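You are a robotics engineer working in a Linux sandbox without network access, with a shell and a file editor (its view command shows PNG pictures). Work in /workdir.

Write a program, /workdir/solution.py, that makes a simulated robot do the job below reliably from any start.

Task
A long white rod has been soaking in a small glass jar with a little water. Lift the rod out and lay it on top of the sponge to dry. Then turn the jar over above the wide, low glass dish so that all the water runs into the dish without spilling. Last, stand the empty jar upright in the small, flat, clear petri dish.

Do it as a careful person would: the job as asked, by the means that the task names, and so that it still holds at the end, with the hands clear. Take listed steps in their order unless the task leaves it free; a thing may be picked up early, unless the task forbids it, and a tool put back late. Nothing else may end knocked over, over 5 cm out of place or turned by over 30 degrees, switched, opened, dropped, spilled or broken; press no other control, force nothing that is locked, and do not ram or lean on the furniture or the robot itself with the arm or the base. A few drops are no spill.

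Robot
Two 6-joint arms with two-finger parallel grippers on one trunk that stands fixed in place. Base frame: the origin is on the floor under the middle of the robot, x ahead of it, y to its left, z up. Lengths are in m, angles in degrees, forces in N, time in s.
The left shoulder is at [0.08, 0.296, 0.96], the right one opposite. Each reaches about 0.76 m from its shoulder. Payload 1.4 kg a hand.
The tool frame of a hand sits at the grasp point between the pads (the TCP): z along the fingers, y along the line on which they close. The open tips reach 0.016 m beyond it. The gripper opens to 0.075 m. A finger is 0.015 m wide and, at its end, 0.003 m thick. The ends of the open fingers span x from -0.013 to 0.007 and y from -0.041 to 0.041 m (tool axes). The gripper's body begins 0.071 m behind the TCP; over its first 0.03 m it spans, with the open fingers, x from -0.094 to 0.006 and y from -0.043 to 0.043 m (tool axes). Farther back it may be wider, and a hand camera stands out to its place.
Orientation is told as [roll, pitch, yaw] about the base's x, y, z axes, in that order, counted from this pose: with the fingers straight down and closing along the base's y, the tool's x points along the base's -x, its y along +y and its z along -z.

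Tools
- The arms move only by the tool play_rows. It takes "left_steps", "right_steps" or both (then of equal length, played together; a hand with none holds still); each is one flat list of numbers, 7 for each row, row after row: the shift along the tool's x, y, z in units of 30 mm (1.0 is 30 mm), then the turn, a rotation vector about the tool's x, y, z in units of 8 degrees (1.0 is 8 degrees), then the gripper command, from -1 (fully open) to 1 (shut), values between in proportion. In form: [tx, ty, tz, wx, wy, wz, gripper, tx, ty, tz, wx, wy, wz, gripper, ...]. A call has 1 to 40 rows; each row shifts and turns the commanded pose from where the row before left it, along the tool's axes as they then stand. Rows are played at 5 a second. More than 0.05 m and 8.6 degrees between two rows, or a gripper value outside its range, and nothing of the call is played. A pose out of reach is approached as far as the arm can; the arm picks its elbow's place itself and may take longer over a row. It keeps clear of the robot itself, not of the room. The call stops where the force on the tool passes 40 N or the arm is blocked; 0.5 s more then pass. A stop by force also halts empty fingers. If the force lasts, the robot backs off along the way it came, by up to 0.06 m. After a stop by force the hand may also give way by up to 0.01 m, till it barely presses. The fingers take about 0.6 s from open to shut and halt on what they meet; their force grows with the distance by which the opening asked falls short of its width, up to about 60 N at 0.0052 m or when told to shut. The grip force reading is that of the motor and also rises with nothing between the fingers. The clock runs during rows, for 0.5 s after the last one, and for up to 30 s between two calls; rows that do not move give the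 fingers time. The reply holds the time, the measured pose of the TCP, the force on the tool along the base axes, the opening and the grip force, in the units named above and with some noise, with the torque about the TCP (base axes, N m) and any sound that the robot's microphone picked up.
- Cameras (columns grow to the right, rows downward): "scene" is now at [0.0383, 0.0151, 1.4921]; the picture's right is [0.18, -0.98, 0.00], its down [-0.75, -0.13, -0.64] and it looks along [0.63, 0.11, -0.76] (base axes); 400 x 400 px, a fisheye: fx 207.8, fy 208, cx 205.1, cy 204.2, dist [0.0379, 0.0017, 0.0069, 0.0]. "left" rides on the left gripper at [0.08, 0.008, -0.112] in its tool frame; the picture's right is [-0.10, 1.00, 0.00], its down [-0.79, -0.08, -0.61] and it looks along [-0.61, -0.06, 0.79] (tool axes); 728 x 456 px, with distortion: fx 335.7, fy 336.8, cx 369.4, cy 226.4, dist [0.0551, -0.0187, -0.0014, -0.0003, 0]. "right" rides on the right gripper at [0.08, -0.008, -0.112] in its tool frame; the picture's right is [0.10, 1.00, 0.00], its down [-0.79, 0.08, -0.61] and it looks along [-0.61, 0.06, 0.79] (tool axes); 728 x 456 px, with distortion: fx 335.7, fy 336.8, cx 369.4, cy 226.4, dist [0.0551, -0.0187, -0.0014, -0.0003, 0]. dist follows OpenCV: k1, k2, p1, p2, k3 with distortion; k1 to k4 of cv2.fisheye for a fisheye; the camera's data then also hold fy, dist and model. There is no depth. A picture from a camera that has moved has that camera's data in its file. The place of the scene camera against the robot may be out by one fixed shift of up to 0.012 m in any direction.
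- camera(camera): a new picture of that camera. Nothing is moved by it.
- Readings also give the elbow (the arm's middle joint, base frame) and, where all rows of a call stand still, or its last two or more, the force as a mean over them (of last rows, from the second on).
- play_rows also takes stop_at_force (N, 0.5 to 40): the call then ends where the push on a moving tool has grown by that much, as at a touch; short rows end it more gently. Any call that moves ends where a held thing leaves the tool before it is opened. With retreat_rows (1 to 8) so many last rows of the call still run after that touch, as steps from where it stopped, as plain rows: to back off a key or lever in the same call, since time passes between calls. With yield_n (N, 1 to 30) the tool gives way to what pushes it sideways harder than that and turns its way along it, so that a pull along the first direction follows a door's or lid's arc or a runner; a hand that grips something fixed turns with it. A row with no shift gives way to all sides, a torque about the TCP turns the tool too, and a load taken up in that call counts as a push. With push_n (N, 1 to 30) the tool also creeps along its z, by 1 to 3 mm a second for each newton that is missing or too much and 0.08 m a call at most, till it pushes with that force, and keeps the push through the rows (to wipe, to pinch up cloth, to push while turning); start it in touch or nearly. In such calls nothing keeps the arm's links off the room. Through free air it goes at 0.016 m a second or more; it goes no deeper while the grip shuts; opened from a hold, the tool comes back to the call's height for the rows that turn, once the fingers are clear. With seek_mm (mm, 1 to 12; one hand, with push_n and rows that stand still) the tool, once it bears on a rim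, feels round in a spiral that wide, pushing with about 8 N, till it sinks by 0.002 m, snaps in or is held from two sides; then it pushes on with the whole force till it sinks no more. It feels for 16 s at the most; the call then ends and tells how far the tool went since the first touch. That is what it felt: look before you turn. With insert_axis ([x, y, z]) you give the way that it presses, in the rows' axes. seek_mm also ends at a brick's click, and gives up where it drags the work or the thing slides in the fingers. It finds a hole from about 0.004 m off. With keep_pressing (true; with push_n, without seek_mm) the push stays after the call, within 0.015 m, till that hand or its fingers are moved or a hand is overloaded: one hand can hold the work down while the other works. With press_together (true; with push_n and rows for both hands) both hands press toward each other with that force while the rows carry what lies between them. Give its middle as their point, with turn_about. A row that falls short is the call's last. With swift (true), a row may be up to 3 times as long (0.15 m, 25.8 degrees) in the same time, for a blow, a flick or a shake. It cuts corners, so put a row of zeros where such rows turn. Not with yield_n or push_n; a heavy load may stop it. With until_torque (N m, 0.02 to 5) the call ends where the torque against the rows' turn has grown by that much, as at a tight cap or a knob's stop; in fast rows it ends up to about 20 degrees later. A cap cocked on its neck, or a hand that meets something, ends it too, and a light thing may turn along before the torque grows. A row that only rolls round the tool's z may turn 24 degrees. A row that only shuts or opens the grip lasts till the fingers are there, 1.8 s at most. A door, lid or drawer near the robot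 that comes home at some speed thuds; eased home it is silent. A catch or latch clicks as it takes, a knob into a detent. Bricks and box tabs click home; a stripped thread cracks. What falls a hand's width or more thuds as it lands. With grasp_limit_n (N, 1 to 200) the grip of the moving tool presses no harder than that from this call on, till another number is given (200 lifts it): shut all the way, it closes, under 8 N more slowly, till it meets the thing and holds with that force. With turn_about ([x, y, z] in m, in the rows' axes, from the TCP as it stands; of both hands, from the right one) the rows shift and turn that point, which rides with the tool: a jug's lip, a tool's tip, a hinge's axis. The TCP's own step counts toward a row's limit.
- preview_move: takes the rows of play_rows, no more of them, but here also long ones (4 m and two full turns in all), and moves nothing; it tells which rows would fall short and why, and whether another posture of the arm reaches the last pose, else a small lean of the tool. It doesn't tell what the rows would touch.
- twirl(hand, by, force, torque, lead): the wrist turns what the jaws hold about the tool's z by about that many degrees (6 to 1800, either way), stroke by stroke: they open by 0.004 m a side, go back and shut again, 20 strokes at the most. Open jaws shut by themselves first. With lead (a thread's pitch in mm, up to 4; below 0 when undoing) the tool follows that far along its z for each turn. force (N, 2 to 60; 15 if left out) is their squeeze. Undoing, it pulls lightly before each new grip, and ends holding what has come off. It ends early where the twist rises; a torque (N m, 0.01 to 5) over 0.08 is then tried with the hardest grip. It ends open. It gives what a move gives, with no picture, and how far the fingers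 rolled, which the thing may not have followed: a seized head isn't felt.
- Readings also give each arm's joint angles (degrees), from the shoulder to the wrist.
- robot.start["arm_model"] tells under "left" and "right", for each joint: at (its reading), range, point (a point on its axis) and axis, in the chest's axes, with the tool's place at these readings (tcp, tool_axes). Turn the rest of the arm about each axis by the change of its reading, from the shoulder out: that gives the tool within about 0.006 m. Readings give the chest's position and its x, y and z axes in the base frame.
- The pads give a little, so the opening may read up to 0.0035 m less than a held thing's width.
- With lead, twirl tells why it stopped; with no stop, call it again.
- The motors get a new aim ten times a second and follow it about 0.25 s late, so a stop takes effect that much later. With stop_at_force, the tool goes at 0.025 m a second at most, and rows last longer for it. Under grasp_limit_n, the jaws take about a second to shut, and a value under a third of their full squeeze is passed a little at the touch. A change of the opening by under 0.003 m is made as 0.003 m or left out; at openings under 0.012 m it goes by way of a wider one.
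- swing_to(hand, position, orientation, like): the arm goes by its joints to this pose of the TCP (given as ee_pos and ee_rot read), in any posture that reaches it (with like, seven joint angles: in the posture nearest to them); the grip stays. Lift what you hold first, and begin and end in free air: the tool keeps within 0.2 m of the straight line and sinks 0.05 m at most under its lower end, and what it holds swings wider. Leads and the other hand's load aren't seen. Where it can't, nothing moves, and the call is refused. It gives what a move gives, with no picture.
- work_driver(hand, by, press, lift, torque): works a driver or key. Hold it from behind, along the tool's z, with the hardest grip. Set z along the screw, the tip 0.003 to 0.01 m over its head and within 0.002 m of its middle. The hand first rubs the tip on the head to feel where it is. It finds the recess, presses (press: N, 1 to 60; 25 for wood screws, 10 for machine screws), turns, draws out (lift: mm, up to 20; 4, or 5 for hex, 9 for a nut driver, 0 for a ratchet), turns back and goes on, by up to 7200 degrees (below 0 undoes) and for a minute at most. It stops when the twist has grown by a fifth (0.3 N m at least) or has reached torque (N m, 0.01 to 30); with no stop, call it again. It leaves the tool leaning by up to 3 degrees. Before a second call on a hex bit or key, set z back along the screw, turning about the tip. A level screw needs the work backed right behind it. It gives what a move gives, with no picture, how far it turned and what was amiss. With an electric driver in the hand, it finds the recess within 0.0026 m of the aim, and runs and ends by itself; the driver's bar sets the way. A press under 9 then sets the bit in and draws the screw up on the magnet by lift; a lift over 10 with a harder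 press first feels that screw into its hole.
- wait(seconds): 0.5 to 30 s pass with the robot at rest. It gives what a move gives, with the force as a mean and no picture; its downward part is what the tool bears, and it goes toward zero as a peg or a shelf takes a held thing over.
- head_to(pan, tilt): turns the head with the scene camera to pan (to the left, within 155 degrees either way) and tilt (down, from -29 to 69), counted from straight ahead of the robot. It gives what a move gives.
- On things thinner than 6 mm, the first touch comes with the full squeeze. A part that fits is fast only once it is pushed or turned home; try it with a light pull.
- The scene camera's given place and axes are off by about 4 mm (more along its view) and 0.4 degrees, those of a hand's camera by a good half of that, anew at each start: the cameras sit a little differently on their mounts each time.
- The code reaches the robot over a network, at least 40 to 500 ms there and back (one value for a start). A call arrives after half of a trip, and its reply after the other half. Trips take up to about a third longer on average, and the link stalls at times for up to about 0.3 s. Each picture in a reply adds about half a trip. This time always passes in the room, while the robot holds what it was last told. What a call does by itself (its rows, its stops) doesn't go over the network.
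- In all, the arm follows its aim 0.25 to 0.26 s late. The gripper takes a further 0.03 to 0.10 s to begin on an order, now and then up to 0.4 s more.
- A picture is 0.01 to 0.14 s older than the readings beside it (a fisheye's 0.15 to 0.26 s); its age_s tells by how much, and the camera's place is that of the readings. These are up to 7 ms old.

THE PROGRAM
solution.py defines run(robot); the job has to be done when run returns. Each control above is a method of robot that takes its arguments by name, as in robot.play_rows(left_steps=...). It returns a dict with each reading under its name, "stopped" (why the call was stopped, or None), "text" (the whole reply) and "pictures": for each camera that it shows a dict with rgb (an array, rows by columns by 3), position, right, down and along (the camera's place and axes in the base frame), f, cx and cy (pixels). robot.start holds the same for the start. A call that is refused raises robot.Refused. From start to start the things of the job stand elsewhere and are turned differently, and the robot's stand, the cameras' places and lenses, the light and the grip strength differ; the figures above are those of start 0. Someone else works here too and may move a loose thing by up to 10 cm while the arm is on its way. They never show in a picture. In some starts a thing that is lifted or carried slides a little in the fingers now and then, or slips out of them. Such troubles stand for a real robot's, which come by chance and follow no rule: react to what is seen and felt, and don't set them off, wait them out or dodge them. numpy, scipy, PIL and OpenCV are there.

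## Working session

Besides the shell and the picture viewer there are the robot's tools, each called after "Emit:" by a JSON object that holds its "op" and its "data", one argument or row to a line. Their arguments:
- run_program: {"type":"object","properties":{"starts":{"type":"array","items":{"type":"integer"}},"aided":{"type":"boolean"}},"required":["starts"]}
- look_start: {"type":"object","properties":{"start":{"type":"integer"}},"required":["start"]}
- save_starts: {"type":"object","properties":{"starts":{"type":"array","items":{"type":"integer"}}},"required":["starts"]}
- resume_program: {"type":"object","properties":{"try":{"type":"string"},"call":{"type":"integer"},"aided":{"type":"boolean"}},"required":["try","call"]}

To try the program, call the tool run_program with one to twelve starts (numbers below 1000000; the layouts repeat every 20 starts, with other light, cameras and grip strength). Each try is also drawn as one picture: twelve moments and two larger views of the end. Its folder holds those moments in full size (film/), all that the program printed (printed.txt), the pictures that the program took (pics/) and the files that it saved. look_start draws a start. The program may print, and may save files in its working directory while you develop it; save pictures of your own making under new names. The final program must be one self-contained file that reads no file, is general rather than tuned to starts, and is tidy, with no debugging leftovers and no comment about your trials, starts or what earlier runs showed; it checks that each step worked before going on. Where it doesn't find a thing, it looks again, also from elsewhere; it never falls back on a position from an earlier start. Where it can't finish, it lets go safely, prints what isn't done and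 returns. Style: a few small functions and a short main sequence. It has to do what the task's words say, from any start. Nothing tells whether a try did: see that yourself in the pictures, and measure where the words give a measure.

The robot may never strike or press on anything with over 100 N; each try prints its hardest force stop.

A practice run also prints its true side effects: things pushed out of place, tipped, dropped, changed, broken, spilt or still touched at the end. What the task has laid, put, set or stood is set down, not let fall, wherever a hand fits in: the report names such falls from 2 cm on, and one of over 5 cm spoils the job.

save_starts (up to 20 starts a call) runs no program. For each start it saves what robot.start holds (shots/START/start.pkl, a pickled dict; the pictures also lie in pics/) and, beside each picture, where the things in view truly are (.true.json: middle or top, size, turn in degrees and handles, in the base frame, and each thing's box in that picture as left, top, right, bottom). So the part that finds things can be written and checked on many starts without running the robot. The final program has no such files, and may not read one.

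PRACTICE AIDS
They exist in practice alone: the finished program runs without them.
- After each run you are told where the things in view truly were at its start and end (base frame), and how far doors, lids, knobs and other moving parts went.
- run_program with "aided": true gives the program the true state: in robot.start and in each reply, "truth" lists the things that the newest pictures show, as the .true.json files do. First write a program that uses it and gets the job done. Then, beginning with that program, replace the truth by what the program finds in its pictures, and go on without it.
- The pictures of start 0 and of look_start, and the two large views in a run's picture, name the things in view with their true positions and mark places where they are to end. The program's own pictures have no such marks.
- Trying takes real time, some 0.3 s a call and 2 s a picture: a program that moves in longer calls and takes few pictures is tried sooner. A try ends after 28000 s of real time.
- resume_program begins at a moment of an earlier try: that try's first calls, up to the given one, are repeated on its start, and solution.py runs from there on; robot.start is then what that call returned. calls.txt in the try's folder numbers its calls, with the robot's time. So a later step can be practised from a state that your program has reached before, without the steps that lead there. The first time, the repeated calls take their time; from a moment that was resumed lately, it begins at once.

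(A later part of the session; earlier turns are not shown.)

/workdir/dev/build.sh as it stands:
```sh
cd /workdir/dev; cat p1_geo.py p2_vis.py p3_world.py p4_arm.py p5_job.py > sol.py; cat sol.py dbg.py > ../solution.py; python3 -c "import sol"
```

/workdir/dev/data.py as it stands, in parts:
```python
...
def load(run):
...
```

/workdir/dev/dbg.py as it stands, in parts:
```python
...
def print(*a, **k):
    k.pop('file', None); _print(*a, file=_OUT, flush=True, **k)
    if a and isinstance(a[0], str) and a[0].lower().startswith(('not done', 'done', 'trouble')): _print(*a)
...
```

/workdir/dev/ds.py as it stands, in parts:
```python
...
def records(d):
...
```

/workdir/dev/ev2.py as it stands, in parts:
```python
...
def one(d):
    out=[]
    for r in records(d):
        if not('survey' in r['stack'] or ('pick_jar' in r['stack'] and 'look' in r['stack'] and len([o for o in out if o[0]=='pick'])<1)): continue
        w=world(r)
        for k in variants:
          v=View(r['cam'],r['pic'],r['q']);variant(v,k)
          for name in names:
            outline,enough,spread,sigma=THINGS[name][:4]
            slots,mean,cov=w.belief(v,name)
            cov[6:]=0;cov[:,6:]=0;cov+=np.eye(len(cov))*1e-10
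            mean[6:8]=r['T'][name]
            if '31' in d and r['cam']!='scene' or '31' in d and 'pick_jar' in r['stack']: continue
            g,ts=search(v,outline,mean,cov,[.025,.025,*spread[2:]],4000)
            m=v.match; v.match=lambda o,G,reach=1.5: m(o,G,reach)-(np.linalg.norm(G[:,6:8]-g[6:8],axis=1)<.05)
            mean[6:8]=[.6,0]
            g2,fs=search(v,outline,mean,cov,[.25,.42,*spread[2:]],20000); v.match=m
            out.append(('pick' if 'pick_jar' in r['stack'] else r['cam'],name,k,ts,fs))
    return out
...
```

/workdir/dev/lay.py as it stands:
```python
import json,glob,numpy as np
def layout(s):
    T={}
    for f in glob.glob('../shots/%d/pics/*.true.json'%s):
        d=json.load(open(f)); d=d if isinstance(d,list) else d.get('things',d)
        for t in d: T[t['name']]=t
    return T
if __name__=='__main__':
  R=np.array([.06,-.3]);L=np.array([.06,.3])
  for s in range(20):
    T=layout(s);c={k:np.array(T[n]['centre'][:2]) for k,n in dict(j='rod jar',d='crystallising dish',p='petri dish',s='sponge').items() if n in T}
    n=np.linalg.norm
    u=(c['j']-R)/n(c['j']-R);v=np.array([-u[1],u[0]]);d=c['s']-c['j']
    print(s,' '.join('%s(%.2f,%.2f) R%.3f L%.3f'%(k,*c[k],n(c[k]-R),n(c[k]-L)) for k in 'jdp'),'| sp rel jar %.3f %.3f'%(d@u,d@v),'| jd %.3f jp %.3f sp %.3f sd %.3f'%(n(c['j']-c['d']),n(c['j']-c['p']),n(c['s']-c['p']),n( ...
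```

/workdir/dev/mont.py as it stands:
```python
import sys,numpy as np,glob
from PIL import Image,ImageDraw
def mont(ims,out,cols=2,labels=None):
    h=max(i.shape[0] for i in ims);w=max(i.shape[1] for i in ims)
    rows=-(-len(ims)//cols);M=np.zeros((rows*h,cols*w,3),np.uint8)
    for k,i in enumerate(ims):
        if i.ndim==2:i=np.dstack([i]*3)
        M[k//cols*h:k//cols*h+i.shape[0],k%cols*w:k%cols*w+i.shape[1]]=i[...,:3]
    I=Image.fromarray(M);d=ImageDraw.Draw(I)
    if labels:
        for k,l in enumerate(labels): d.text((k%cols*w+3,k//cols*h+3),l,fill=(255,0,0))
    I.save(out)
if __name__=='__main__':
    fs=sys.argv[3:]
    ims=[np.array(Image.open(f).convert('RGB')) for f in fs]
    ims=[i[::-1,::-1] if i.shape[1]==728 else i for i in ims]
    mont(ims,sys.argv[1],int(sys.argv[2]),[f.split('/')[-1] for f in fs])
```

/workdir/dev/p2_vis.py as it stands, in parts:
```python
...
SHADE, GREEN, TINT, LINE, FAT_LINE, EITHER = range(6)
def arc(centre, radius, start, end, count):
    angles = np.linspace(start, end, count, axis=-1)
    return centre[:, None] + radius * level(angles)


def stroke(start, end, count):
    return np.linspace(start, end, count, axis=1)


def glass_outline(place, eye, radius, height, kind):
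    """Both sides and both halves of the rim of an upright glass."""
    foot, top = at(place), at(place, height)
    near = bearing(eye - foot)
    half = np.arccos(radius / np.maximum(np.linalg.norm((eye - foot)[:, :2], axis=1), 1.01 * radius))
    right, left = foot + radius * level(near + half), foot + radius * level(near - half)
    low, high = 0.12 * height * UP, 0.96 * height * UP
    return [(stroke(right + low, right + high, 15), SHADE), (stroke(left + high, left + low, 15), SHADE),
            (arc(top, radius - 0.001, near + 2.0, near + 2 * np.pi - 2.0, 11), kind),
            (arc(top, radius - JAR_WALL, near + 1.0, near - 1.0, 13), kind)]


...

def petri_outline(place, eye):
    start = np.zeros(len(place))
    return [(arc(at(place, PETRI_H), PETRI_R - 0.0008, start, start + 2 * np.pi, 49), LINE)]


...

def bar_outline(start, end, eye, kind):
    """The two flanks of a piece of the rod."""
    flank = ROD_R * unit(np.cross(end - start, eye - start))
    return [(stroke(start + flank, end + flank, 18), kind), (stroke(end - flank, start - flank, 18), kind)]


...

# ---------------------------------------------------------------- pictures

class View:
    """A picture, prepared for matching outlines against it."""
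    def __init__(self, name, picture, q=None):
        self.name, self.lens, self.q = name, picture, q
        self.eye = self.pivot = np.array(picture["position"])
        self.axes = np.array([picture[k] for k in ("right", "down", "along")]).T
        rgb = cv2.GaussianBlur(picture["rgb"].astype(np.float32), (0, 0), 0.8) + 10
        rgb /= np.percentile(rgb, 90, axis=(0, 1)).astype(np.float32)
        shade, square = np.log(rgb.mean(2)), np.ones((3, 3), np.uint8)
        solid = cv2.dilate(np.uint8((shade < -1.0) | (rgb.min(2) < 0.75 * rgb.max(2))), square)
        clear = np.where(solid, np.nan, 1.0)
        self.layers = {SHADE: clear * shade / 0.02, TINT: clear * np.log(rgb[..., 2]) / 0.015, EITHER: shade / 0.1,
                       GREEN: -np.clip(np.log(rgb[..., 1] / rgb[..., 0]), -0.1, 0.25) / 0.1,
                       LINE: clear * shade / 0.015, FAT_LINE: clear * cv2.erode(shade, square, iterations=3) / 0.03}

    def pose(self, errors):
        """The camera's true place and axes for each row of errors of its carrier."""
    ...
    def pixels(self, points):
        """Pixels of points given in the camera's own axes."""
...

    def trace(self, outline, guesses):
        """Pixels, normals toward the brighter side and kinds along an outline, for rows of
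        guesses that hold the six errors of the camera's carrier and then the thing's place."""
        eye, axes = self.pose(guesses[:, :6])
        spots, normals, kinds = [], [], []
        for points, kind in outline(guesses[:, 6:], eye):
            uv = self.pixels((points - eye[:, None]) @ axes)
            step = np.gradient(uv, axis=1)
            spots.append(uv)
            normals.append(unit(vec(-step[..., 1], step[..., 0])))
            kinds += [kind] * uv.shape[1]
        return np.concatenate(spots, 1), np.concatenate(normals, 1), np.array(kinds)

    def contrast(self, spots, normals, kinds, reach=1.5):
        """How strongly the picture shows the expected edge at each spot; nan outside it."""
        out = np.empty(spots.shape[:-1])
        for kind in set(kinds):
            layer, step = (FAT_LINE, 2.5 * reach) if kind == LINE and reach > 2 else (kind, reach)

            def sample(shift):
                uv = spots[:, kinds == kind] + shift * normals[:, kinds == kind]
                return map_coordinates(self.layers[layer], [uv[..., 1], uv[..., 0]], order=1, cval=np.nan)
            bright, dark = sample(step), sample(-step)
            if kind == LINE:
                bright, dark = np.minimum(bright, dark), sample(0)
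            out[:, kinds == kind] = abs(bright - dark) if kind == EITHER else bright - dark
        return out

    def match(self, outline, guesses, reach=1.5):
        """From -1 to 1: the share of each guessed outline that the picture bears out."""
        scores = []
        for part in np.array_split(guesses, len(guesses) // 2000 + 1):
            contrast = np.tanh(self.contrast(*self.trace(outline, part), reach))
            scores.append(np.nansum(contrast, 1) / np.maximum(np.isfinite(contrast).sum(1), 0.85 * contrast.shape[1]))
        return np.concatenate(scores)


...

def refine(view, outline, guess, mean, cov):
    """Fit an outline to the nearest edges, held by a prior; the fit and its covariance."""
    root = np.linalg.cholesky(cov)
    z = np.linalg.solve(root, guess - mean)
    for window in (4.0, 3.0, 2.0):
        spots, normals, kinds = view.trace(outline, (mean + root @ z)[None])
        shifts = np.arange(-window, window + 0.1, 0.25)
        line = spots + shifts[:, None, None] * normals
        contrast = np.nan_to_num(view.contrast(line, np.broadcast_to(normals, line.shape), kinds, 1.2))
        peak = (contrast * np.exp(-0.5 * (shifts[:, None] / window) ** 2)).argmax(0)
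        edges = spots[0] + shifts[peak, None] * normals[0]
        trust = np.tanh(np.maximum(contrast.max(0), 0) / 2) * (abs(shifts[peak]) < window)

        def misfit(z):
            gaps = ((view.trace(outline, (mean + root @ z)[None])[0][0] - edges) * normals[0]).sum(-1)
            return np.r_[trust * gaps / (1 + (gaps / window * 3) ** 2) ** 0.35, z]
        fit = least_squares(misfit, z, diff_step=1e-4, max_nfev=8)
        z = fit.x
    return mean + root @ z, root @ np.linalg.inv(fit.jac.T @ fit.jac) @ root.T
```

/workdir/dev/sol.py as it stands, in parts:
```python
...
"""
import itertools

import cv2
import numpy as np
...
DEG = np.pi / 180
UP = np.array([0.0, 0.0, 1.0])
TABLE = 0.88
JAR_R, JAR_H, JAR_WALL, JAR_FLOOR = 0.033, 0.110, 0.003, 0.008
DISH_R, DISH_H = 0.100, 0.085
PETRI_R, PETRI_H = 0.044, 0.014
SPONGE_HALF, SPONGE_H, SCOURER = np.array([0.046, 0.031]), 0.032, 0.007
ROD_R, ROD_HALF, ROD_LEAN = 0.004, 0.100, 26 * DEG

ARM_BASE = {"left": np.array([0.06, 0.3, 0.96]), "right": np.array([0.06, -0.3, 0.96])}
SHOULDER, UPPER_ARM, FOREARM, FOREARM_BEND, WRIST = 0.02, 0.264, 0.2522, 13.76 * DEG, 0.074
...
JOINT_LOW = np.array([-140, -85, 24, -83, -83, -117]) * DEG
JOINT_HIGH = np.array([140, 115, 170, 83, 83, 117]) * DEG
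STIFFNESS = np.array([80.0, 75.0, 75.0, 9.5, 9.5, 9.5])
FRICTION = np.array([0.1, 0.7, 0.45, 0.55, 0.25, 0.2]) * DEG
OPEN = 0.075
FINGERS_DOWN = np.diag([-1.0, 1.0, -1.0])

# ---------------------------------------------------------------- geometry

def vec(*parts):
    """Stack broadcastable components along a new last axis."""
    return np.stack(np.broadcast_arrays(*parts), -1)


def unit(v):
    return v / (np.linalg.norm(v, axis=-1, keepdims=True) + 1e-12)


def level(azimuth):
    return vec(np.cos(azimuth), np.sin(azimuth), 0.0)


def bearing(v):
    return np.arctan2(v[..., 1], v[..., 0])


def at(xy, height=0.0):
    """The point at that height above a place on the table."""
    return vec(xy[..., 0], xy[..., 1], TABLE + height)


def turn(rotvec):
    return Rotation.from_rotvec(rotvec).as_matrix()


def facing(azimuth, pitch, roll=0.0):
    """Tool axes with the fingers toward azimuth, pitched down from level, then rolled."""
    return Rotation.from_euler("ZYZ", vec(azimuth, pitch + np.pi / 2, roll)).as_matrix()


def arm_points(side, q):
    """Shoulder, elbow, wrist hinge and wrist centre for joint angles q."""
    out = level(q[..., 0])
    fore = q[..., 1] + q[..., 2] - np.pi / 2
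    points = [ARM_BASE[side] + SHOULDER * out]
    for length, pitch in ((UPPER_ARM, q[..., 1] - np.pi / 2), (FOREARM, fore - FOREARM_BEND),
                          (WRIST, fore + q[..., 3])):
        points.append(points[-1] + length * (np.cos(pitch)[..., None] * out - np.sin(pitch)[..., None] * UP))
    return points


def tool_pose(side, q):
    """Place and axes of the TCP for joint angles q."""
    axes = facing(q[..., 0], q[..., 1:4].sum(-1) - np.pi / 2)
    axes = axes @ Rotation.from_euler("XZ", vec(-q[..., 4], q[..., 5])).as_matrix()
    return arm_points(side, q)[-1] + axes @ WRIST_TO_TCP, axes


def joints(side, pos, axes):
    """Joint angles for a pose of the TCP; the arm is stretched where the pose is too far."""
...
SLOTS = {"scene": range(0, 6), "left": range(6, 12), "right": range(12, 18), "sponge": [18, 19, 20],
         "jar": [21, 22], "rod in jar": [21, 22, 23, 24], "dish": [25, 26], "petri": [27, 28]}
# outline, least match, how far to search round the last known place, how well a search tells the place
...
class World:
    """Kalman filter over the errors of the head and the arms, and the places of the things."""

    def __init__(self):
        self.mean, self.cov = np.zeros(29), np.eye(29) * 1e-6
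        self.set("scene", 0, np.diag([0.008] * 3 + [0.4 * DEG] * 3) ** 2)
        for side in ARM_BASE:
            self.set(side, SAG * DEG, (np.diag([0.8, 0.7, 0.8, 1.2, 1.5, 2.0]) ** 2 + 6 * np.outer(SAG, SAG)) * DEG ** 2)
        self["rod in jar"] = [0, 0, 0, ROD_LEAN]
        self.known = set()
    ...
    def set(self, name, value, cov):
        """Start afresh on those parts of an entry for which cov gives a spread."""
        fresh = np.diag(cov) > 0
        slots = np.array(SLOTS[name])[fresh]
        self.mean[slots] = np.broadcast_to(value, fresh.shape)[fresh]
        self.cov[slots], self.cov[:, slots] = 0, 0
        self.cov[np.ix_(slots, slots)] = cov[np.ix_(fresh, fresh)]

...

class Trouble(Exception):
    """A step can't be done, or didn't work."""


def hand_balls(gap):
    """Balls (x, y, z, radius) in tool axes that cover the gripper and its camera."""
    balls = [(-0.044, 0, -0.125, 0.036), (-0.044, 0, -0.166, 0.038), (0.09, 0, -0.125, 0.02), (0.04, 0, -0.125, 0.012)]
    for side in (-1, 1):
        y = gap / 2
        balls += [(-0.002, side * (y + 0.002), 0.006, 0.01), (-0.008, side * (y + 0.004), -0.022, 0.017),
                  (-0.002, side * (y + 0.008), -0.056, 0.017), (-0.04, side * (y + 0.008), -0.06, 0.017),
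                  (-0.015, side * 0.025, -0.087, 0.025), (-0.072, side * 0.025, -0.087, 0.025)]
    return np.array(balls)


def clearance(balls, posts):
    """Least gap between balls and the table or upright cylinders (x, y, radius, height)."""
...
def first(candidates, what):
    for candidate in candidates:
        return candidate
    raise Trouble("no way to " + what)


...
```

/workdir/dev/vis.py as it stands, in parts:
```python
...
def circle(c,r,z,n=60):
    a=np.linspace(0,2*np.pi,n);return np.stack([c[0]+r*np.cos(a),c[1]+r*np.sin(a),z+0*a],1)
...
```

```bash
cd /workdir/dev; python - <<'E'
s=open('ev2.py').read()
s=s.replace("(np.linalg.norm(G[:,6:8]-g[6:8],axis=1)<.05)","(np.linalg.norm(cen(G)-c0,axis=1)<sz)")
s=s.replace("            m=v.match;","""            def cen(G):
                eye,axes=v.pose(G[:,:6]); return v.pixels(((at(G[:,6:8],.04)-eye)[:,None]@axes))[:,0]
            c0=cen(g[None])[0]; sz=v.trace(outline,g[None])[0][0].std(0).min()
            m=v.match;""")
open('ev2.py','w').write(s)
E
time python ev2.py jar,dish 0-,0a,2a
```

```text
('pick', 'dish', '0-') 9 true low [0.88 0.96 0.96 0.96] med 0.96 false high [0.51 0.52 0.57 0.62] med 0.50
('pick', 'dish', '0a') 9 true low [0.74 0.84 0.84 0.85] med 0.86 false high [0.44 0.46 0.46 0.49] med 0.41
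('pick', 'dish', '2a') 9 true low [0.69 0.78 0.81 0.82] med 0.82 false high [0.45 0.45 0.46 0.48] med 0.45
('pick', 'jar', '0-') 9 true low [0.85 0.86 0.89 0.9 ] med 0.90 false high [0.6  0.61 0.64 0.71] med 0.56
('pick', 'jar', '0a') 9 true low [0.72 0.75 0.79 0.79] med 0.79 false high [0.46 0.47 0.53 0.6 ] med 0.44
('pick', 'jar', '2a') 9 true low [0.66 0.72 0.74 0.75] med 0.75 false high [0.43 0.43 0.45 0.49] med 0.38
('right', 'dish', '0-') 19 true low [0.73 0.87 0.89 0.9 ] med 0.96 false high [0.6  0.61 0.64 0.64] med 0.55
('right', 'dish', '0a') 19 true low [0.67 0.76 0.77 0.8 ] med 0.83 false high [0.49 0.49 0.5  0.52] med 0.43
('right', 'dish', '2a') 19 true low [0.65 0.73 0.74 0.76] med 0.80 false high [0.58 0.61 0.63 0.63] med 0.44
('right', 'jar', '0-') 19 true low [0.76 0.76 0.79 0.81] med 0.83 false high [0.63 0.64 0.7  0.7 ] med 0.57
('right', 'jar', '0a') 19 true low [0.63 0.65 0.67 0.67] med 0.70 false high [0.47 0.49 0.51 0.54] med 0.43
('right', 'jar', '2a') 19 true low [0.54 0.57 0.59 0.6 ] med 0.62 false high [0.44 0.45 0.45 0.48] med 0.41
('scene', 'dish', '0-') 11 true low [0.8  0.91 0.92 0.92] med 0.97 false high [0.67 0.67 0.68 0.76] med 0.63
('scene', 'dish', '0a') 11 true low [0.61 0.73 0.77 0.77] med 0.80 false high [0.41 0.41 0.42 0.57] med 0.39
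('scene', 'dish', '2a') 11 true low [0.6  0.73 0.76 0.78] med 0.79 false high [0.45 0.48 0.49 0.51] med 0.44
('scene', 'jar', '0-') 11 true low [0.87 0.88 0.88 0.9 ] med 0.90 false high [0.82 0.84 0.9  0.91] med 0.75
('scene', 'jar', '0a') 11 true low [0.7  0.7  0.71 0.71] med 0.72 false high [0.49 0.49 0.57 0.62] med 0.47
('scene', 'jar', '2a') 11 true low [0.66 0.68 0.68 0.69] med 0.69 false high [0.45 0.46 0.46 0.47] med 0.45
real	1m29.373s
user	2m47.006s
sys	0m1.692s
```

```bash
cd /workdir/dev; cat > st.py <<'E'
from ds import *
import sys
for d in sys.argv[1:]:
    st,L=pickle.load(open(d+'/log.pkl','rb'));T={};row=d.split('/')[-1];prev=.075
    for e in L:
        r=e['reply'];old=dict(T)
        for t in r.get('truth',[]):T[t['name']]=t
        g=r.get('right_finger_gap',prev)
        if .003<prev<.009 and g>.01:
            t=old['white stirring rod'];row+=' rod rel %s tilt %s'%(((np.array(t['centre'])-old['sponge']['centre']-[0,0,.02])*1000).round(),t.get('tilt'))
        if prev>.07 and .055<g<.068:
            row+=' | grasp shift %s tilt %s'%(((np.array(T['rod jar']['centre'])-old['rod jar']['centre'])*1000).round(),T['rod jar'].get('tilt'))
        if 'stand_jar' in e['stack'] and 'rod jar' in T and 'down' not in row and T['rod jar']['centre'][2]<.955:
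            row+=' | down %s tilt %s'%(((np.array(T['rod jar']['centre'])-T['petri dish']['centre'])*1000).round()[:2],T['rod jar'].get('tilt'))
        prev=g
    print(row)
E
python st.py ../runs/027_start{8,9,10,11,12,13,14,16,18,20} ../runs/026_start{0,1,2,6,7}
```

```text
027_start8 rod rel [-2. 13. 11.] tilt 91 | grasp shift [-2. -2.  0.] tilt 1 | down [-2. -3.] tilt 1
027_start9 rod rel [-2. -1.  4.] tilt 91 | grasp shift [0. 0. 0.] tilt 0 | down [0. 0.] tilt 0
027_start10 rod rel [-4. 10. 10.] tilt 91 | grasp shift [ 2. -3.  0.] tilt 0 | down [ 3. -3.] tilt 1
027_start11 rod rel [-6.  3. 11.] tilt 90 | grasp shift [ 0. -2.  0.] tilt 0 | down [ 0. -3.] tilt 2
027_start12 rod rel [ 6.  4. 16.] tilt 92 | grasp shift [ 1. -1.  0.] tilt 0 | down [-1. -5.] tilt 0
027_start13 rod rel [-5.  4. 10.] tilt 91 | grasp shift [ 1. -1.  0.] tilt 0 | down [1. 1.] tilt 1
027_start14 rod rel [-6.  5. 14.] tilt 93 | grasp shift [ 0. -1.  0.] tilt 0 | down [ 0. -2.] tilt 4
027_start16 rod rel [-1. -1. 10.] tilt 91 | grasp shift [ 2. -1.  0.] tilt 1 | down [ 0. -2.] tilt 1
027_start18 rod rel [-5.  2.  0.] tilt 89 | grasp shift [ 1. -2.  0.] tilt 0 | down [-2. -1.] tilt 4
027_start20 rod rel [-3.  4.  1.] tilt 90 | grasp shift [ 2. -1.  0.] tilt 0 | down [-2. -2.] tilt 2
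026_start0 rod rel [-3.  4.  0.] tilt 90 | grasp shift [ 0. -1.  0.] tilt 0 | down [ 2. -2.] tilt 2
026_start1 rod rel [-2.  5.  4.] tilt 90 | grasp shift [0. 1. 0.] tilt 0 | down [-2. -3.] tilt 0
026_start2 rod rel [ 4.  6. 11.] tilt 90 | grasp shift [ 4. -2.  0.] tilt 0 | down [-53. -23.] tilt 22
026_start6 rod rel [-2.  4.  3.] tilt 91 | grasp shift [ 1. -1.  0.] tilt 0 | down [ 1. -4.] tilt 1
026_start7 rod rel [ 22. -31.  -3.] tilt 92 | grasp shift [0. 1. 0.] tilt 0 | down [-2.  0.] tilt 0
```

```bash
cd /workdir/dev; python - <<'E'
from ds import *
from mont import mont
ims=[];hs=[]
for d in ('028_start21','028_start33','028_start37','027_start16','026_start7','027_start13'):
    R=list(records('../runs/'+d))
    ims.append(R[-2]['pic']['rgb'][::-1,::-1][150:]); 
    hs.append(cv2.resize(R[-1]['pic']['rgb'][180:270,150:270],(728//2,273),interpolation=cv2.INTER_CUBIC))
mont(ims+[np.hstack(hs[i:i+2]) for i in (0,2,4)],'/tmp/m1.png',2)
E
```

```text
(no output)
```

View /tmp/m1.png

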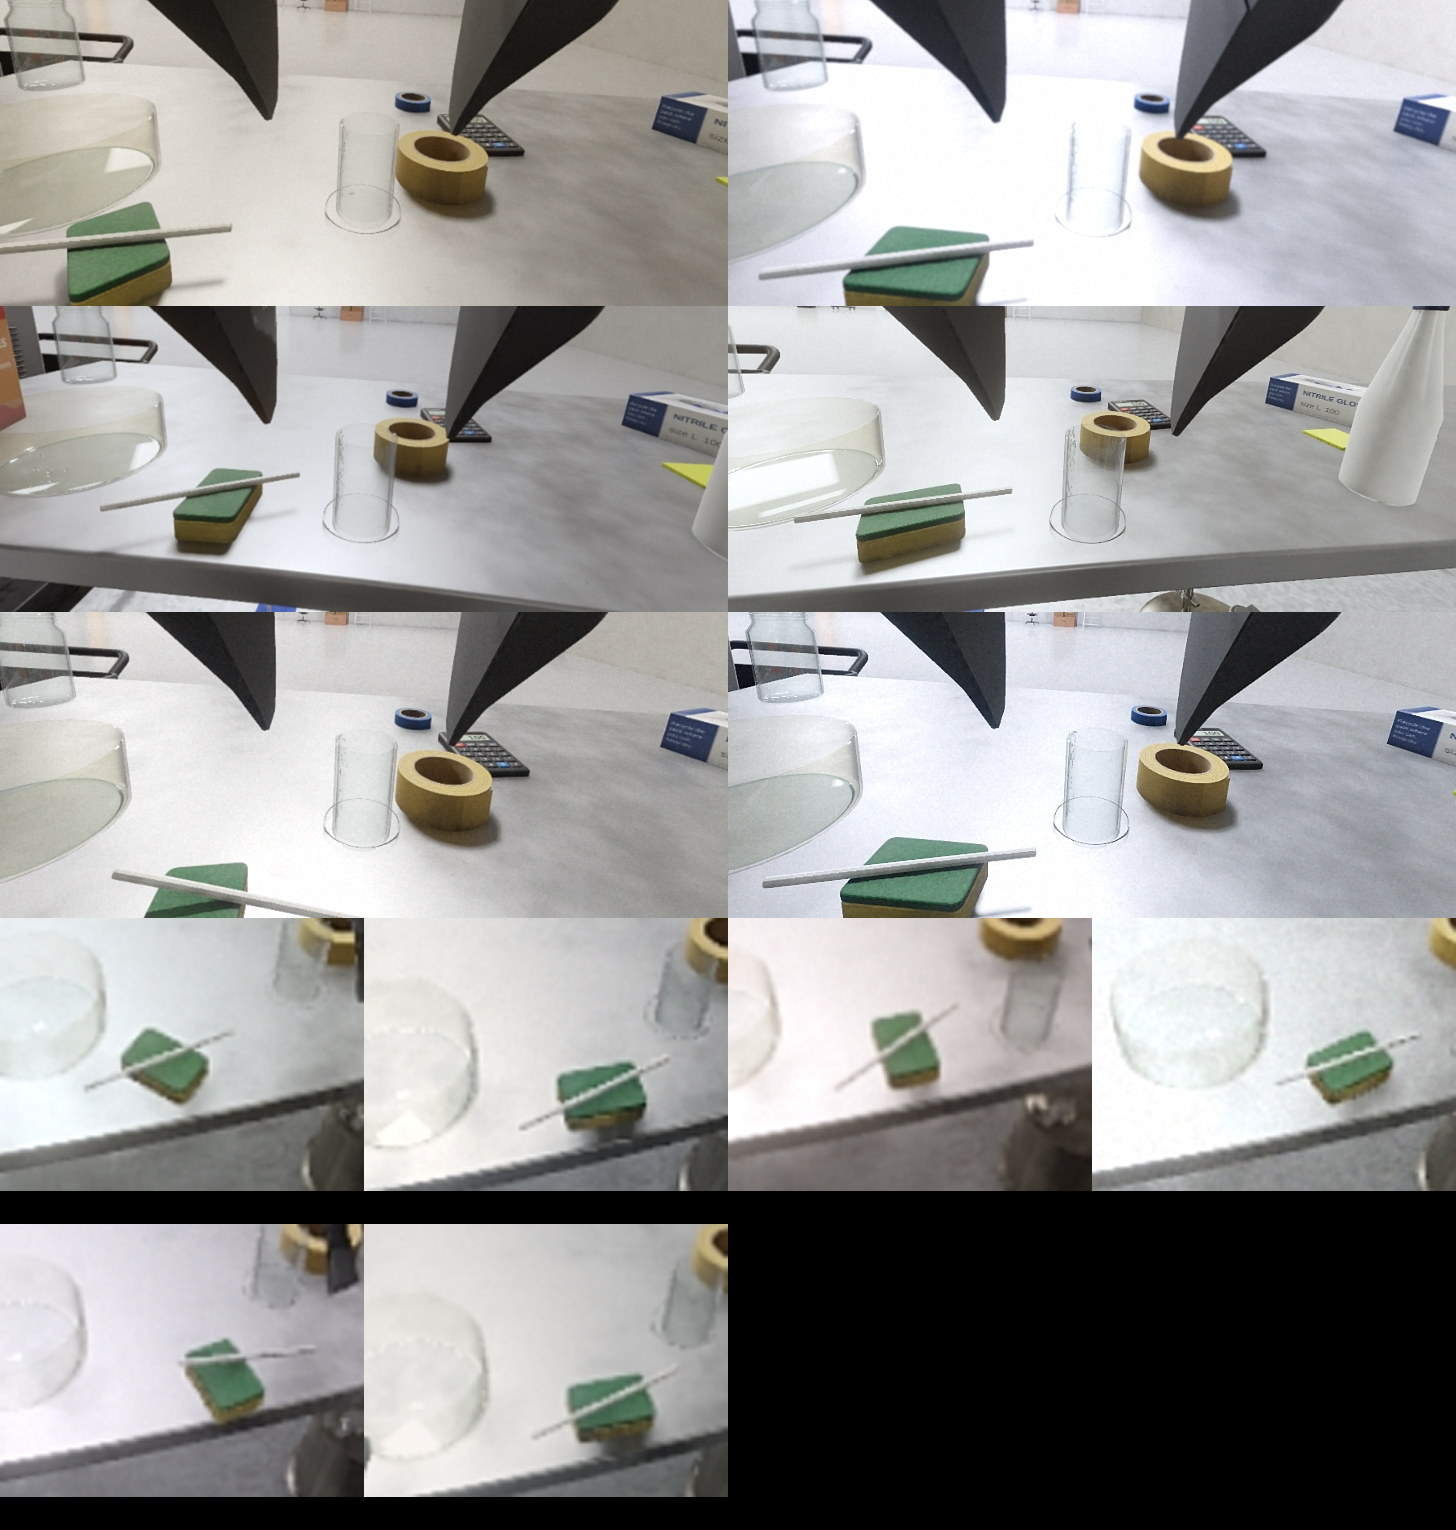

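```bash
cd /workdir/dev; python - <<'E'
s=open('p1_geo.py').read()
s=s.replace("PETRI_R, PETRI_H = 0.044, 0.014","PETRI_R, PETRI_H, PETRI_FLOOR = 0.044, 0.014, 0.004")
s=s.replace("ROD_R, ROD_HALF, ROD_LEAN = 0.004, 0.100, 26 * DEG\n","ROD_R, ROD_HALF, ROD_LEAN = 0.004, 0.100, 26 * DEG\nFULL_JAR, EMPTY_JAR = 2.3, 1.9  # weights in N\n")
s=s.replace('''# ---------------------------------------------------------------- geometry
''','''class Trouble(Exception):
    """A step didn't work."""


class OutOfReach(Trouble):
    """A step can't be done by this arm or with this hold."""


def need(condition, complaint, kind=Trouble):
    if not condition:
        raise kind(complaint)


# ---------------------------------------------------------------- geometry
# A pose is the place and the axes of the TCP; a hold is such a pose in a held thing's own frame.
''')
s=s.replace('''def arm_points(side, q):''','''def placed(point, frame, hold):
    """The pose for a hold on a thing that is at that point with those axes."""
    return point + frame @ hold[0], frame @ hold[1]


def raised(pose, height):
    return pose[0] + height * UP, pose[1]


def backed(pose, distance):
    return pose[0] - distance * pose[1][:, 2], pose[1]


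def line(start, end, count=4):
    """Poses along the straight way from one pose to another."""
    twist = Rotation.from_matrix(end[1] @ start[1].T).as_rotvec()
    return [(start[0] + t * (end[0] - start[0]), turn(t * twist) @ start[1]) for t in np.linspace(0, 1, count + 1)[1:]]


def arm_points(side, q):''')
open('p1_geo.py','w').write(s)

s=open('p2_vis.py').read()
a=s.index('def glass_outline');b=s.index('def petri_outline')
s=s[:a]+'''def glass_outline(place, eye, radius, height, floor, kind):
    """Both sides of an upright glass, the front of its floor and both halves of its rim."""
    foot, top = at(place), at(place, height)
    near = bearing(eye - foot)
    half = np.arccos(radius / np.maximum(np.linalg.norm((eye - foot)[:, :2], axis=1), 1.01 * radius))
    right, left = foot + radius * level(near + half), foot + radius * level(near - half)
    low, high = 0.012 * UP, 0.96 * height * UP
    return [(stroke(right + low, right + high, 15), SHADE), (stroke(left + high, left + low, 15), SHADE),
            (arc(at(place, floor), radius - WALL, near - 1.1, near + 1.1, 13), kind),
            (arc(top, radius - 0.001, near + 2.0, near + 2 * np.pi - 2.0, 11), kind),
            (arc(top, radius - WALL, near + 1.0, near - 1.0, 13), kind)]


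def jar_outline(place, eye):
    return glass_outline(place, eye, JAR_R, JAR_H, JAR_FLOOR, SHADE)


def held_jar_outline(place, eye):
    """The part of the jar that shows below the fingers."""
    return glass_outline(place, eye, JAR_R, JAR_H / 2, JAR_FLOOR, SHADE)[:3]


def dish_outline(place, eye):
    return glass_outline(place, eye, DISH_R, DISH_H, DISH_FLOOR, TINT)


'''+s[b:]
a=s.index('def bar_outline');b=s.index('# ---------------------------------------------------------------- pictures')
s=s[:a]+'''def rod_axis(name, place):
    """The rod's middle and its direction (upward, if it leans) from its entry in the World."""
    if name == "rod on sponge":
        return at(place[..., :2] + place[..., 2:4], SPONGE_H + ROD_R), level(place[..., 4])
    out, lean = level(place[..., 2]), place[..., 3:]
    along = np.sin(lean) * out + np.cos(lean) * UP
    if name == "rod on table":
        return at(place, ROD_R + ROD_HALF * abs(along[..., 2])), along
    on_rim = at(place, JAR_H) + (JAR_R - WALL - ROD_R / np.cos(lean)) * out
    return on_rim + (ROD_HALF - (JAR_H - JAR_FLOOR - 0.002) / np.cos(lean)) * along, along


def rod_outline(name, place, eye):
    """The rod's flanks and free ends; in the jar, its end tells a lean toward the eye from one away."""
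    middle, along = rod_axis(name, place)
    flank = ROD_R * unit(np.cross(along, eye - middle))
    start, end = (middle + t * ROD_HALF * along for t in (-0.5 if name == "rod in jar" else -0.96, 0.96))
    tips = [middle + t * ROD_HALF * along for t in ([1] if name == "rod in jar" else [1, -1])]
    return ([(stroke(start + side, end + side, 18), EITHER) for side in (flank, -flank)]
            + [(stroke(tip + flank / 2, tip - flank / 2, 8 // len(tips)), EITHER) for tip in tips])


'''+s[b:]
s=s.replace('''        clear = np.where(solid, np.nan, 1.0)
        self.layers = {SHADE: clear * shade / 0.02, TINT: clear * np.log(rgb[..., 2]) / 0.015, EITHER: shade / 0.1,
''','''        clear = np.where(solid, np.nan, 1.0)
        fine, blue = (layer - cv2.GaussianBlur(layer, (0, 0), 6) for layer in (shade, np.log(rgb[..., 2])))
        self.layers = {SHADE: clear * fine / 0.016, TINT: clear * blue / 0.012, EITHER: shade / 0.07,
''')
s=s.replace('''    def trace(self''','''    def hide(self, centres, radii):
        """Leave out what lies behind these balls."""
        points = (centres - self.eye) @ self.axes
        for (u, v), radius in zip(self.pixels(points), self.lens["f"] * radii / np.linalg.norm(points, axis=1)):
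            for layer in self.layers.values():
                cv2.circle(layer, (int(u), int(v)), int(radius), np.nan, -1)

    def trace(self''')
a=s.index('    def match(');b=s.index('def refine')
s=s[:a]+'''    def match(self, outline, guesses, reach, shown):
        """From -1 to 1: how well the picture bears out each guess, of which that share must be in view."""
        scores = []
        for part in np.array_split(guesses, len(guesses) // 2000 + 1):
            spots, normals, kinds = self.trace(outline, part)
            across = self.contrast(spots, normals, kinds, reach)
            along = np.nan_to_num(self.contrast(spots, normals[..., ::-1] * [-1, 1], kinds, reach))
            fit = across * abs(across) / (across ** 2 + np.where(kinds == LINE, 0, 4) * along ** 2 + 0.5)
            scores.append(np.nansum(fit, 1) / np.maximum(np.isfinite(fit).sum(1), shown * len(kinds)))
        return np.concatenate(scores)


def search(view, outline, mean, cov, spread=0.0, count=2000, shown=0.85):
    """The best of many random guesses, bred over some rounds, and how well it matches."""
    random = np.random.default_rng(0)
    spread = np.r_[np.zeros(6), spread + 0 * mean[6:]]
    weight = np.linalg.inv(cov + np.diag(spread ** 2))
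    guesses = random.multivariate_normal(mean, cov, count) + random.uniform(-1, 1, (count, len(mean))) * spread
    jitter = 0.3 * cov + np.diag(spread ** 2) * 8 / count ** (2 / max(np.count_nonzero(spread), 2))
    for keep, reach in ((60, 3.0), (20, 2.5), (8, 2.0), (4, 1.5), (1, 1.5)):
        surprise = np.einsum("ij,jk,ik->i", guesses - mean, weight, guesses - mean)
        scores = view.match(outline, guesses, reach, shown) - 0.003 * surprise
        best = guesses[np.argsort(-scores)[:keep]]
        offspring = np.repeat(best, 1500 // keep, 0)
        guesses = np.vstack([best, offspring + random.multivariate_normal(0 * mean, jitter, len(offspring))])
        jitter = jitter * 0.4
    return best[0], scores.max()


'''+s[b:]
s=s.replace("kinds, reach=1.5):","kinds, reach):")
open('p2_vis.py','w').write(s)
s=open('p1_geo.py').read()
s=s.replace("JAR_R, JAR_H, JAR_WALL, JAR_FLOOR = 0.033, 0.110, 0.003, 0.008\nDISH_R, DISH_H = 0.100, 0.085","JAR_R, JAR_H, JAR_FLOOR, WALL = 0.033, 0.110, 0.008, 0.003\nDISH_R, DISH_H, DISH_FLOOR = 0.100, 0.085, 0.004")
s=s.replace("import itertools\n","import itertools\nfrom functools import partial\n")
open('p1_geo.py','w').write(s)
E
cat > p3_world.py <<'E'
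# ---------------------------------------------------------------- what is known

SLOTS = {"scene": range(0, 6), "left": range(6, 12), "right": range(12, 18),
         "sponge": [18, 19, 20], "rod on sponge": [18, 19, 21, 22, 23],  # x, y, then azimuth or offset and azimuth
         "jar": [24, 25], "rod in jar": [24, 25, 26, 27],  # x, y, then azimuth and lean
         "dish": [28, 29], "petri dish": [30, 31], "rod on table": [32, 33, 34, 35]}
ROD_PLACES = ("rod in jar", "rod on sponge", "rod on table")
# outline, least match, how far to search round the believed place, how well such a search tells the place
THINGS = {"sponge": (sponge_outline, 0.5, [0.12, 0.12, 1.6], [0.02, 0.02, 0.2]),
          "dish": (dish_outline, 0.55, [0.12, 0.12], [0.02, 0.02]),
          "jar": (jar_outline, 0.47, [0.12, 0.12], [0.02, 0.02]),
          "petri dish": (petri_outline, 0.35, [0.12, 0.12], [0.02, 0.02]),
          "rod in jar": (partial(rod_outline, "rod in jar"), 0.55, [0, 0, 3.2, 0], [0, 0, 0.3, 0.02]),
          "rod on sponge": (partial(rod_outline, "rod on sponge"), 0.55, [0, 0, 0.03, 0.03, 1.6], [0, 0, 0.01, 0.01, 0.1]),
          "rod on table": (partial(rod_outline, "rod on table"), 0.55, [0.12, 0.12, 1.6, 0.3], [0.02, 0.02, 0.2, 0.15])}
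WORKPLACE, WORKPLACE_HALF = np.array([0.6, 0.0]), np.array([0.25, 0.42])


class World:
    """Kalman filter over the errors of the head and the arms, and the places of the things."""

    def __init__(self):
        self.mean, self.cov = np.zeros(36), np.eye(36) * 1e-6
        self.set("scene", 0, np.diag([0.008] * 3 + [0.4 * DEG] * 3) ** 2)
        droop = np.array([0, 0.6, -0.6, 1.0, 0, 0]) * DEG
        for side in ARM_BASE:
            self.set(side, droop, np.diag(np.array([0.8, 0.7, 0.8, 1.2, 1.5, 2.0]) * DEG) ** 2 + 6 * np.outer(droop, droop))
        self["rod in jar"], self["rod on table"] = [0, 0, 0, ROD_LEAN], [0, 0, 0, np.pi / 2]
        self.known, self.jar_is_full = set(), True

    def __getitem__(self, name):
        return self.mean[SLOTS[name]]

    def __setitem__(self, name, value):
        self.mean[SLOTS[name]] = value

    def set(self, name, value, cov):
        """Start afresh on those parts of an entry for which cov gives a spread."""
        fresh = np.diag(cov) > 0
        slots = np.array(SLOTS[name])[fresh]
        self.mean[slots] = np.broadcast_to(value, fresh.shape)[fresh]
        self.cov[slots], self.cov[:, slots] = 0, 0
        self.cov[np.ix_(slots, slots)] = cov[np.ix_(fresh, fresh)]

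    def put(self, name, place, doubt=1.0):
        """Take a thing to be about there."""
        self.set(name, place, np.diag(doubt * np.array(THINGS[name][3])) ** 2)
        self.known.add(name)

    def loosen(self, name, sigma):
        self.cov[SLOTS[name], SLOTS[name]] += np.square(sigma)

    def belief(self, view, name):
        slots = [*SLOTS[view.name], *SLOTS[name]]
        return slots, self.mean[slots], self.cov[np.ix_(slots, slots)]

    def learn(self, view, name, guess):
        slots, mean, cov = self.belief(view, name)
        fit, fit_cov = refine(view, THINGS[name][0], guess, mean, cov)
        gain = self.cov[:, slots] @ np.linalg.inv(cov)
        self.mean += gain @ (fit - mean)
        self.cov += gain @ (fit_cov - cov) @ gain.T

    def locate(self, view, name, roam=False, shown=0.7):
        """Whether a picture shows a thing where it was believed to be. With roam it is also sought
        round that place, or all over if it has none. The better match is learnt from."""
        outline, enough, spread, _ = THINGS[name]
        _, mean, cov = self.belief(view, name)
        guess, score = search(view, outline, mean, cov, shown=shown) if name in self.known else (mean, -1)
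        if roam:
            lost = name not in self.known and spread[0] > 0
            if lost:
                mean[6:8], spread = WORKPLACE, [*WORKPLACE_HALF, *spread[2:]]
            elsewhere, better = search(view, outline, mean, cov, spread, 40000 if lost else 10000)
            if better > max(score, enough) + 0.06:
                self.put(name, elsewhere[6:])
                self.learn(view, name, elsewhere)
                return False
        if score >= enough:
            self.learn(view, name, guess)
        return score >= enough

    def posts(self, *but):
        """The known things, but for these, and the table as upright cylinders (x, y, radius, height)."""
        sizes = {"jar": (JAR_R, JAR_H), "dish": (DISH_R + 0.005, DISH_H), "petri dish": (PETRI_R, PETRI_H),
                 "sponge": (0.052, SPONGE_H)}
        posts = [(0, 0, 9, 0)]
        for name in self.known.difference(but):
            if name in ROD_PLACES:
                posts += rod_posts(*rod_axis(name, self[name]))
            else:
                posts.append((*self[name][:2], *sizes[name]))
        return posts


def rod_posts(middle, along):
    return [(x, y, 0.01, z - TABLE + ROD_R) for x, y, z in middle + np.linspace(-0.95, 0.95, 11)[:, None] * ROD_HALF * along]


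E
cat > p4_arm.py <<'E'
# ---------------------------------------------------------------- the arm

NOTHING = np.zeros((0, 4))


def hand_balls(gap):
    """Balls (x, y, z, radius) in tool axes that cover the gripper and its camera."""
    balls = [(-0.044, 0, -0.125, 0.036), (-0.044, 0, -0.166, 0.038), (0.09, 0, -0.125, 0.02), (0.04, 0, -0.125, 0.012)]
    for side in (-1, 1):
        y = gap / 2
        balls += [(-0.002, side * (y + 0.002), 0.006, 0.01), (-0.008, side * (y + 0.004), -0.022, 0.017),
                  (-0.002, side * (y + 0.008), -0.056, 0.017), (-0.04, side * (y + 0.008), -0.06, 0.017),
                  (-0.015, side * 0.025, -0.087, 0.025), (-0.072, side * 0.025, -0.087, 0.025)]
    return np.array(balls)


def cargo_balls(name, hold):
    """Balls in tool axes that outline the rod or the jar in that hold."""
    if name == "rod":
        points, radius = vec(np.linspace(-ROD_HALF, ROD_HALF, 11), 0.0, 0.0), ROD_R
    else:
        ring = JAR_R * level(np.arange(12) * np.pi / 6)
        points, radius = np.vstack([ring, ring + JAR_H * UP]), 0.0
    return np.c_[(points - hold[0]) @ hold[1], [radius] * len(points)]


def clearance(centres, radii, posts):
    """For each row of balls, their least gap to any of the upright cylinders."""
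    posts = np.array(posts)
    aside = np.linalg.norm(centres[..., None, :2] - posts[:, :2], axis=-1) - posts[:, 2]
    above = centres[..., None, 2] - TABLE - posts[:, 3]
    gaps = np.hypot(np.maximum(aside, 0), np.maximum(above, 0)) + np.minimum(np.maximum(aside, above), 0)
    return (gaps.min(-1) - radii).min(-1)


def sag(side, q):
    """How far each joint gives way under one newton of load."""
    pos = tool_pose(side, q)[0]
    levers = [((pos - point) * level(q[..., 0])).sum(-1) for point in arm_points(side, q)[:3]]
    return vec(0, *levers, 0, 0) / STIFFNESS


class Arm:
    """Moves one arm to true poses, allowing for its error and for its soft joints."""

    def __init__(self, robot, world, side):
        self.robot, self.world, self.side = robot, world, side
        self.note(robot.start)
        self.aim = self.goal = self.last_viewed = self.q
        self.trim, self.load, self.opening = np.zeros(6), 0.0, OPEN
        self.holding = self.hold = None

    def note(self, reply):
        axes = Rotation.from_euler("xyz", reply[self.side + "_ee_rot"], degrees=True).as_matrix() @ FINGERS_DOWN
        self.q = joints(self.side, np.array(reply[self.side + "_ee_pos"]), axes)
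        self.gap = reply[self.side + "_finger_gap"]

    def pose(self):
        return tool_pose(self.side, self.q + self.world[self.side])

    def readings(self, poses):
        """What the joints read when the tool truly is at these poses."""
        return np.array([joints(self.side, *pose) for pose in poses]) - self.world[self.side]

    def toward(self, point):
        return bearing(point[:2] - ARM_BASE[self.side][:2])

    def reaches(self, *poses, margin=2 * DEG):
        """Whether the joints stay that far from their ends in these poses."""
        q = self.readings(poses)
        q = np.vstack([q, q + self.world[self.side] * [0, 0, 0, 1, 1, 1]])
        return min((q - JOINT_LOW).min(), (JOINT_HIGH - q).min()) > margin

    def cargo(self):
        return cargo_balls(self.holding, self.hold) if self.holding else NOTHING

    def balls(self, readings, gap, cargo):
        """Centres, for each row of readings, and radii of balls that cover forearm, hand and cargo."""
        q = readings + self.world[self.side]
        (pos, axes), (_, elbow, hinge, _) = tool_pose(self.side, q), arm_points(self.side, q)
        hand = np.vstack([hand_balls(gap), cargo])
        centres = pos[:, None] + hand[:, :3] @ axes.transpose(0, 2, 1)
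        return np.concatenate([centres, stroke(hinge, elbow, 6)], 1), np.r_[hand[:, 3], [0.045] * 6]

    def room(self, poses, posts, gap, cargo=NOTHING):
        return clearance(*self.balls(self.readings(poses), gap, cargo), posts).min()

    def play(self, path, load=None):
        """Follow a path of joint readings, one a row, while the load changes to a new value."""
        loads = np.linspace(self.load, self.load if load is None else load, len(path))
        path, loads = np.vstack([path] + [path[-1]] * 4), np.r_[loads, [loads[-1]] * 4]
        lead = np.clip(2 * (path - np.vstack([self.q, self.q, path[:-2]])), -FRICTION, FRICTION)
        aims = path + lead + self.trim - loads[:, None] * sag(self.side, path)
        aims = np.clip(aims, JOINT_LOW - 4 * DEG, JOINT_HIGH + DEG)
        pos, axes = tool_pose(self.side, np.vstack([self.aim, aims]))
        shifts = np.einsum("nji,nj->ni", axes[:-1], np.diff(pos, axis=0)) / 0.03
        turns = Rotation.from_matrix(axes[:-1].transpose(0, 2, 1) @ axes[1:]).as_rotvec(degrees=True) / 8
        rows = np.c_[shifts, turns, [1 - 2 * self.opening / OPEN] * len(path)]
        for part in np.array_split(np.arange(len(rows)), -(-len(rows) // 40)):
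            reply = self.robot.play_rows(**{self.side + "_steps": rows[part].ravel().tolist()})
            self.note(reply)
            self.aim, self.goal, self.load = aims[part[-1]], path[part[-1]], loads[part[-1]]
            self.mind(reply["stopped"] or ("out of reach" if "out of reach" in reply["text"] else ""), len(part))

    def mind(self, stop, last_row):
        """React to a call that was stopped, or in which the held thing was lost."""
        if self.holding and self.gap < {"rod": ROD_R / 2, "jar": 1.75 * JAR_R}[self.holding]:
            stop, self.holding, self.load = "the %s slipped out" % self.holding, None, 0.0
        if self.load and "blocked" in stop and "row %d " % last_row in stop:
            self.renew_aim()  # at full stretch the sag under a load is taken for a block
        elif stop:
            self.goal, self.trim = np.clip(self.q, JOINT_LOW, JOINT_HIGH), np.zeros(6)
            self.aim = self.goal - self.load * sag(self.side, self.goal)
            self.renew_aim()
            raise Trouble("the %s arm stopped: %s" % (self.side, stop))

    def renew_aim(self):
        """After a stop the commanded pose isn't known; set it anew."""
        pos, axes = tool_pose(self.side, self.aim)
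        angles = Rotation.from_matrix(axes @ FINGERS_DOWN).as_euler("xyz", degrees=True)
        self.note(self.robot.swing_to(hand=self.side, position=pos.tolist(), orientation=angles.tolist()))

    def timed(self, knots, speed=0.15, spin=30 * DEG):
        """A path through joint readings that eases in and out."""
        knots = np.vstack([self.goal, np.clip(knots, JOINT_LOW, JOINT_HIGH)])
        fine = np.vstack([np.linspace(a, b, 10, endpoint=False) for a, b in zip(knots, knots[1:])] + [knots[-1]])
        pos, axes = tool_pose(self.side, fine)
        angles = Rotation.from_matrix(axes[:-1].transpose(0, 2, 1) @ axes[1:]).magnitude()
        lengths = np.linalg.norm(np.diff(pos, axis=0), axis=1)
        times = np.r_[0, np.cumsum(np.maximum(lengths / speed, angles / spin) + 1e-6)]
        steps = np.r_[0.3, 0.7, np.ones(int(times[-1] * 5)), 0.7, 0.3]
        ticks = np.cumsum(steps) / steps.sum() * times[-1]
        return np.array([np.interp(ticks, times, column) for column in fine.T]).T

    def move(self, *poses, load=None, **pace):
        self.play(self.timed(self.readings(poses), **pace), load)

    def travel(self, pose, **pace):
        """Go to a pose, rising as far as it takes to keep clear of the things on the way."""
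        def cost(path):
            gaps = clearance(*self.balls(path, self.gap, self.cargo()), self.world.posts())
            return (np.maximum(0.04 - gaps, 0) ** 2).sum() + 1e-5 * len(path)
        end, rises = self.readings([pose])[0], np.outer([0, 6, 12, 18, 26], [0, -DEG, 0, DEG, 0, 0])
        self.play(min((self.timed([self.goal + a, end + b, end], **pace) for a in rises for b in rises), key=cost))

    def settle(self, within=0.0015):
        """Correct the aim until the tool is where it was last sent."""
        for _ in range(4):
            pos, axes = tool_pose(self.side, np.array([self.goal, self.q]))
            twist = Rotation.from_matrix(axes[0].T @ axes[1]).magnitude()
            if np.linalg.norm((pos[0] - pos[1]) * [1, 1, 0.5]) < within and twist < max(1.2 * DEG, 8 * within):
                break
            self.trim = np.clip(self.trim + 0.5 * (self.goal - self.q), -2 * DEG, 2 * DEG)
            self.play([self.goal])

    def reach(self, pose, within=0.0015, speed=0.05):
        """Go straight to a pose near by and settle there."""
        self.move(*line(tool_pose(self.side, self.goal + self.world[self.side]), pose), speed=speed)
        self.settle(within)

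    def bear(self, load):
        """Take up or give off a load without moving; it also bends the links a little."""
        bend = 0.25 * (load - self.load) * sag(self.side, self.q)
        self.world[self.side] += bend
        self.world.loosen(self.side, 0.5 * bend)
        self.play(np.linspace(self.goal, self.goal - bend, 6), load)

    def open(self, opening=OPEN):
        self.holding = None
        if opening != self.opening:
            self.opening = opening
            self.play([self.goal])

    def grasp(self, name, hold, width):
        self.open(0.0)
        need(-0.006 < self.gap - width < 0.002, "the fingers missed the " + name)
        self.holding, self.hold = name, hold
        self.world.known -= set(ROD_PLACES) if name == "rod" else {name}

    def view(self):
        """A picture of the hand's camera; the arm's error may have changed with its posture."""
        drift = 0.15 * DEG + 0.01 * np.linalg.norm(self.q - self.last_viewed)
        self.world.loosen(self.side, drift * np.array([0.5, 0.6, 0.8, 1, 1, 1]))
        self.last_viewed = self.q
        return View(self.side, self.robot.camera(camera=self.side)["pictures"][self.side], self.q)


E
cat > p5_job.py <<'E'
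# ---------------------------------------------------------------- looking

# to the left of the place looked at, back from it and above it
VIEWPOINTS = [(0, 0.2, 0.23), (-0.12, 0.27, 0.25), (0.03, 0.21, 0.23), (0.14, 0.27, 0.25),
              (-0.04, 0.24, 0.26), (-0.24, 0.25, 0.25), (0, 0.32, 0.28), (0, 0.18, 0.23)]


def scan(arm):
    """Follow the larger things with the head's camera; the picture and the things that it bears out."""
    view = View("scene", arm.robot.camera(camera="scene")["pictures"]["scene"])
    centres, radii = arm.balls(arm.q[None], arm.gap, NOTHING)
    view.hide(centres[0], radii)
    names = [name for name in ("sponge", "dish", "jar") if name != arm.holding]
    return view, [name for name in names if arm.world.locate(view, name, roam=True, shown=0.5)]


def look(arm, name, **options):
    """Whether the hand's camera shows a thing where it was believed to be; the others in view help."""
    view = arm.view()
    for other in THINGS:
        if other != name and other in arm.world.known and other not in ROD_PLACES:
            arm.world.locate(view, other)
    return arm.world.locate(view, name, **options)


def lookout(arm, xy, aside, back, height):
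    """A pose from which the hand's camera sees a place below the fingers."""
    xy = xy + aside * level(arm.toward(xy) + np.pi / 2)[:2]
    azimuth = arm.toward(xy)
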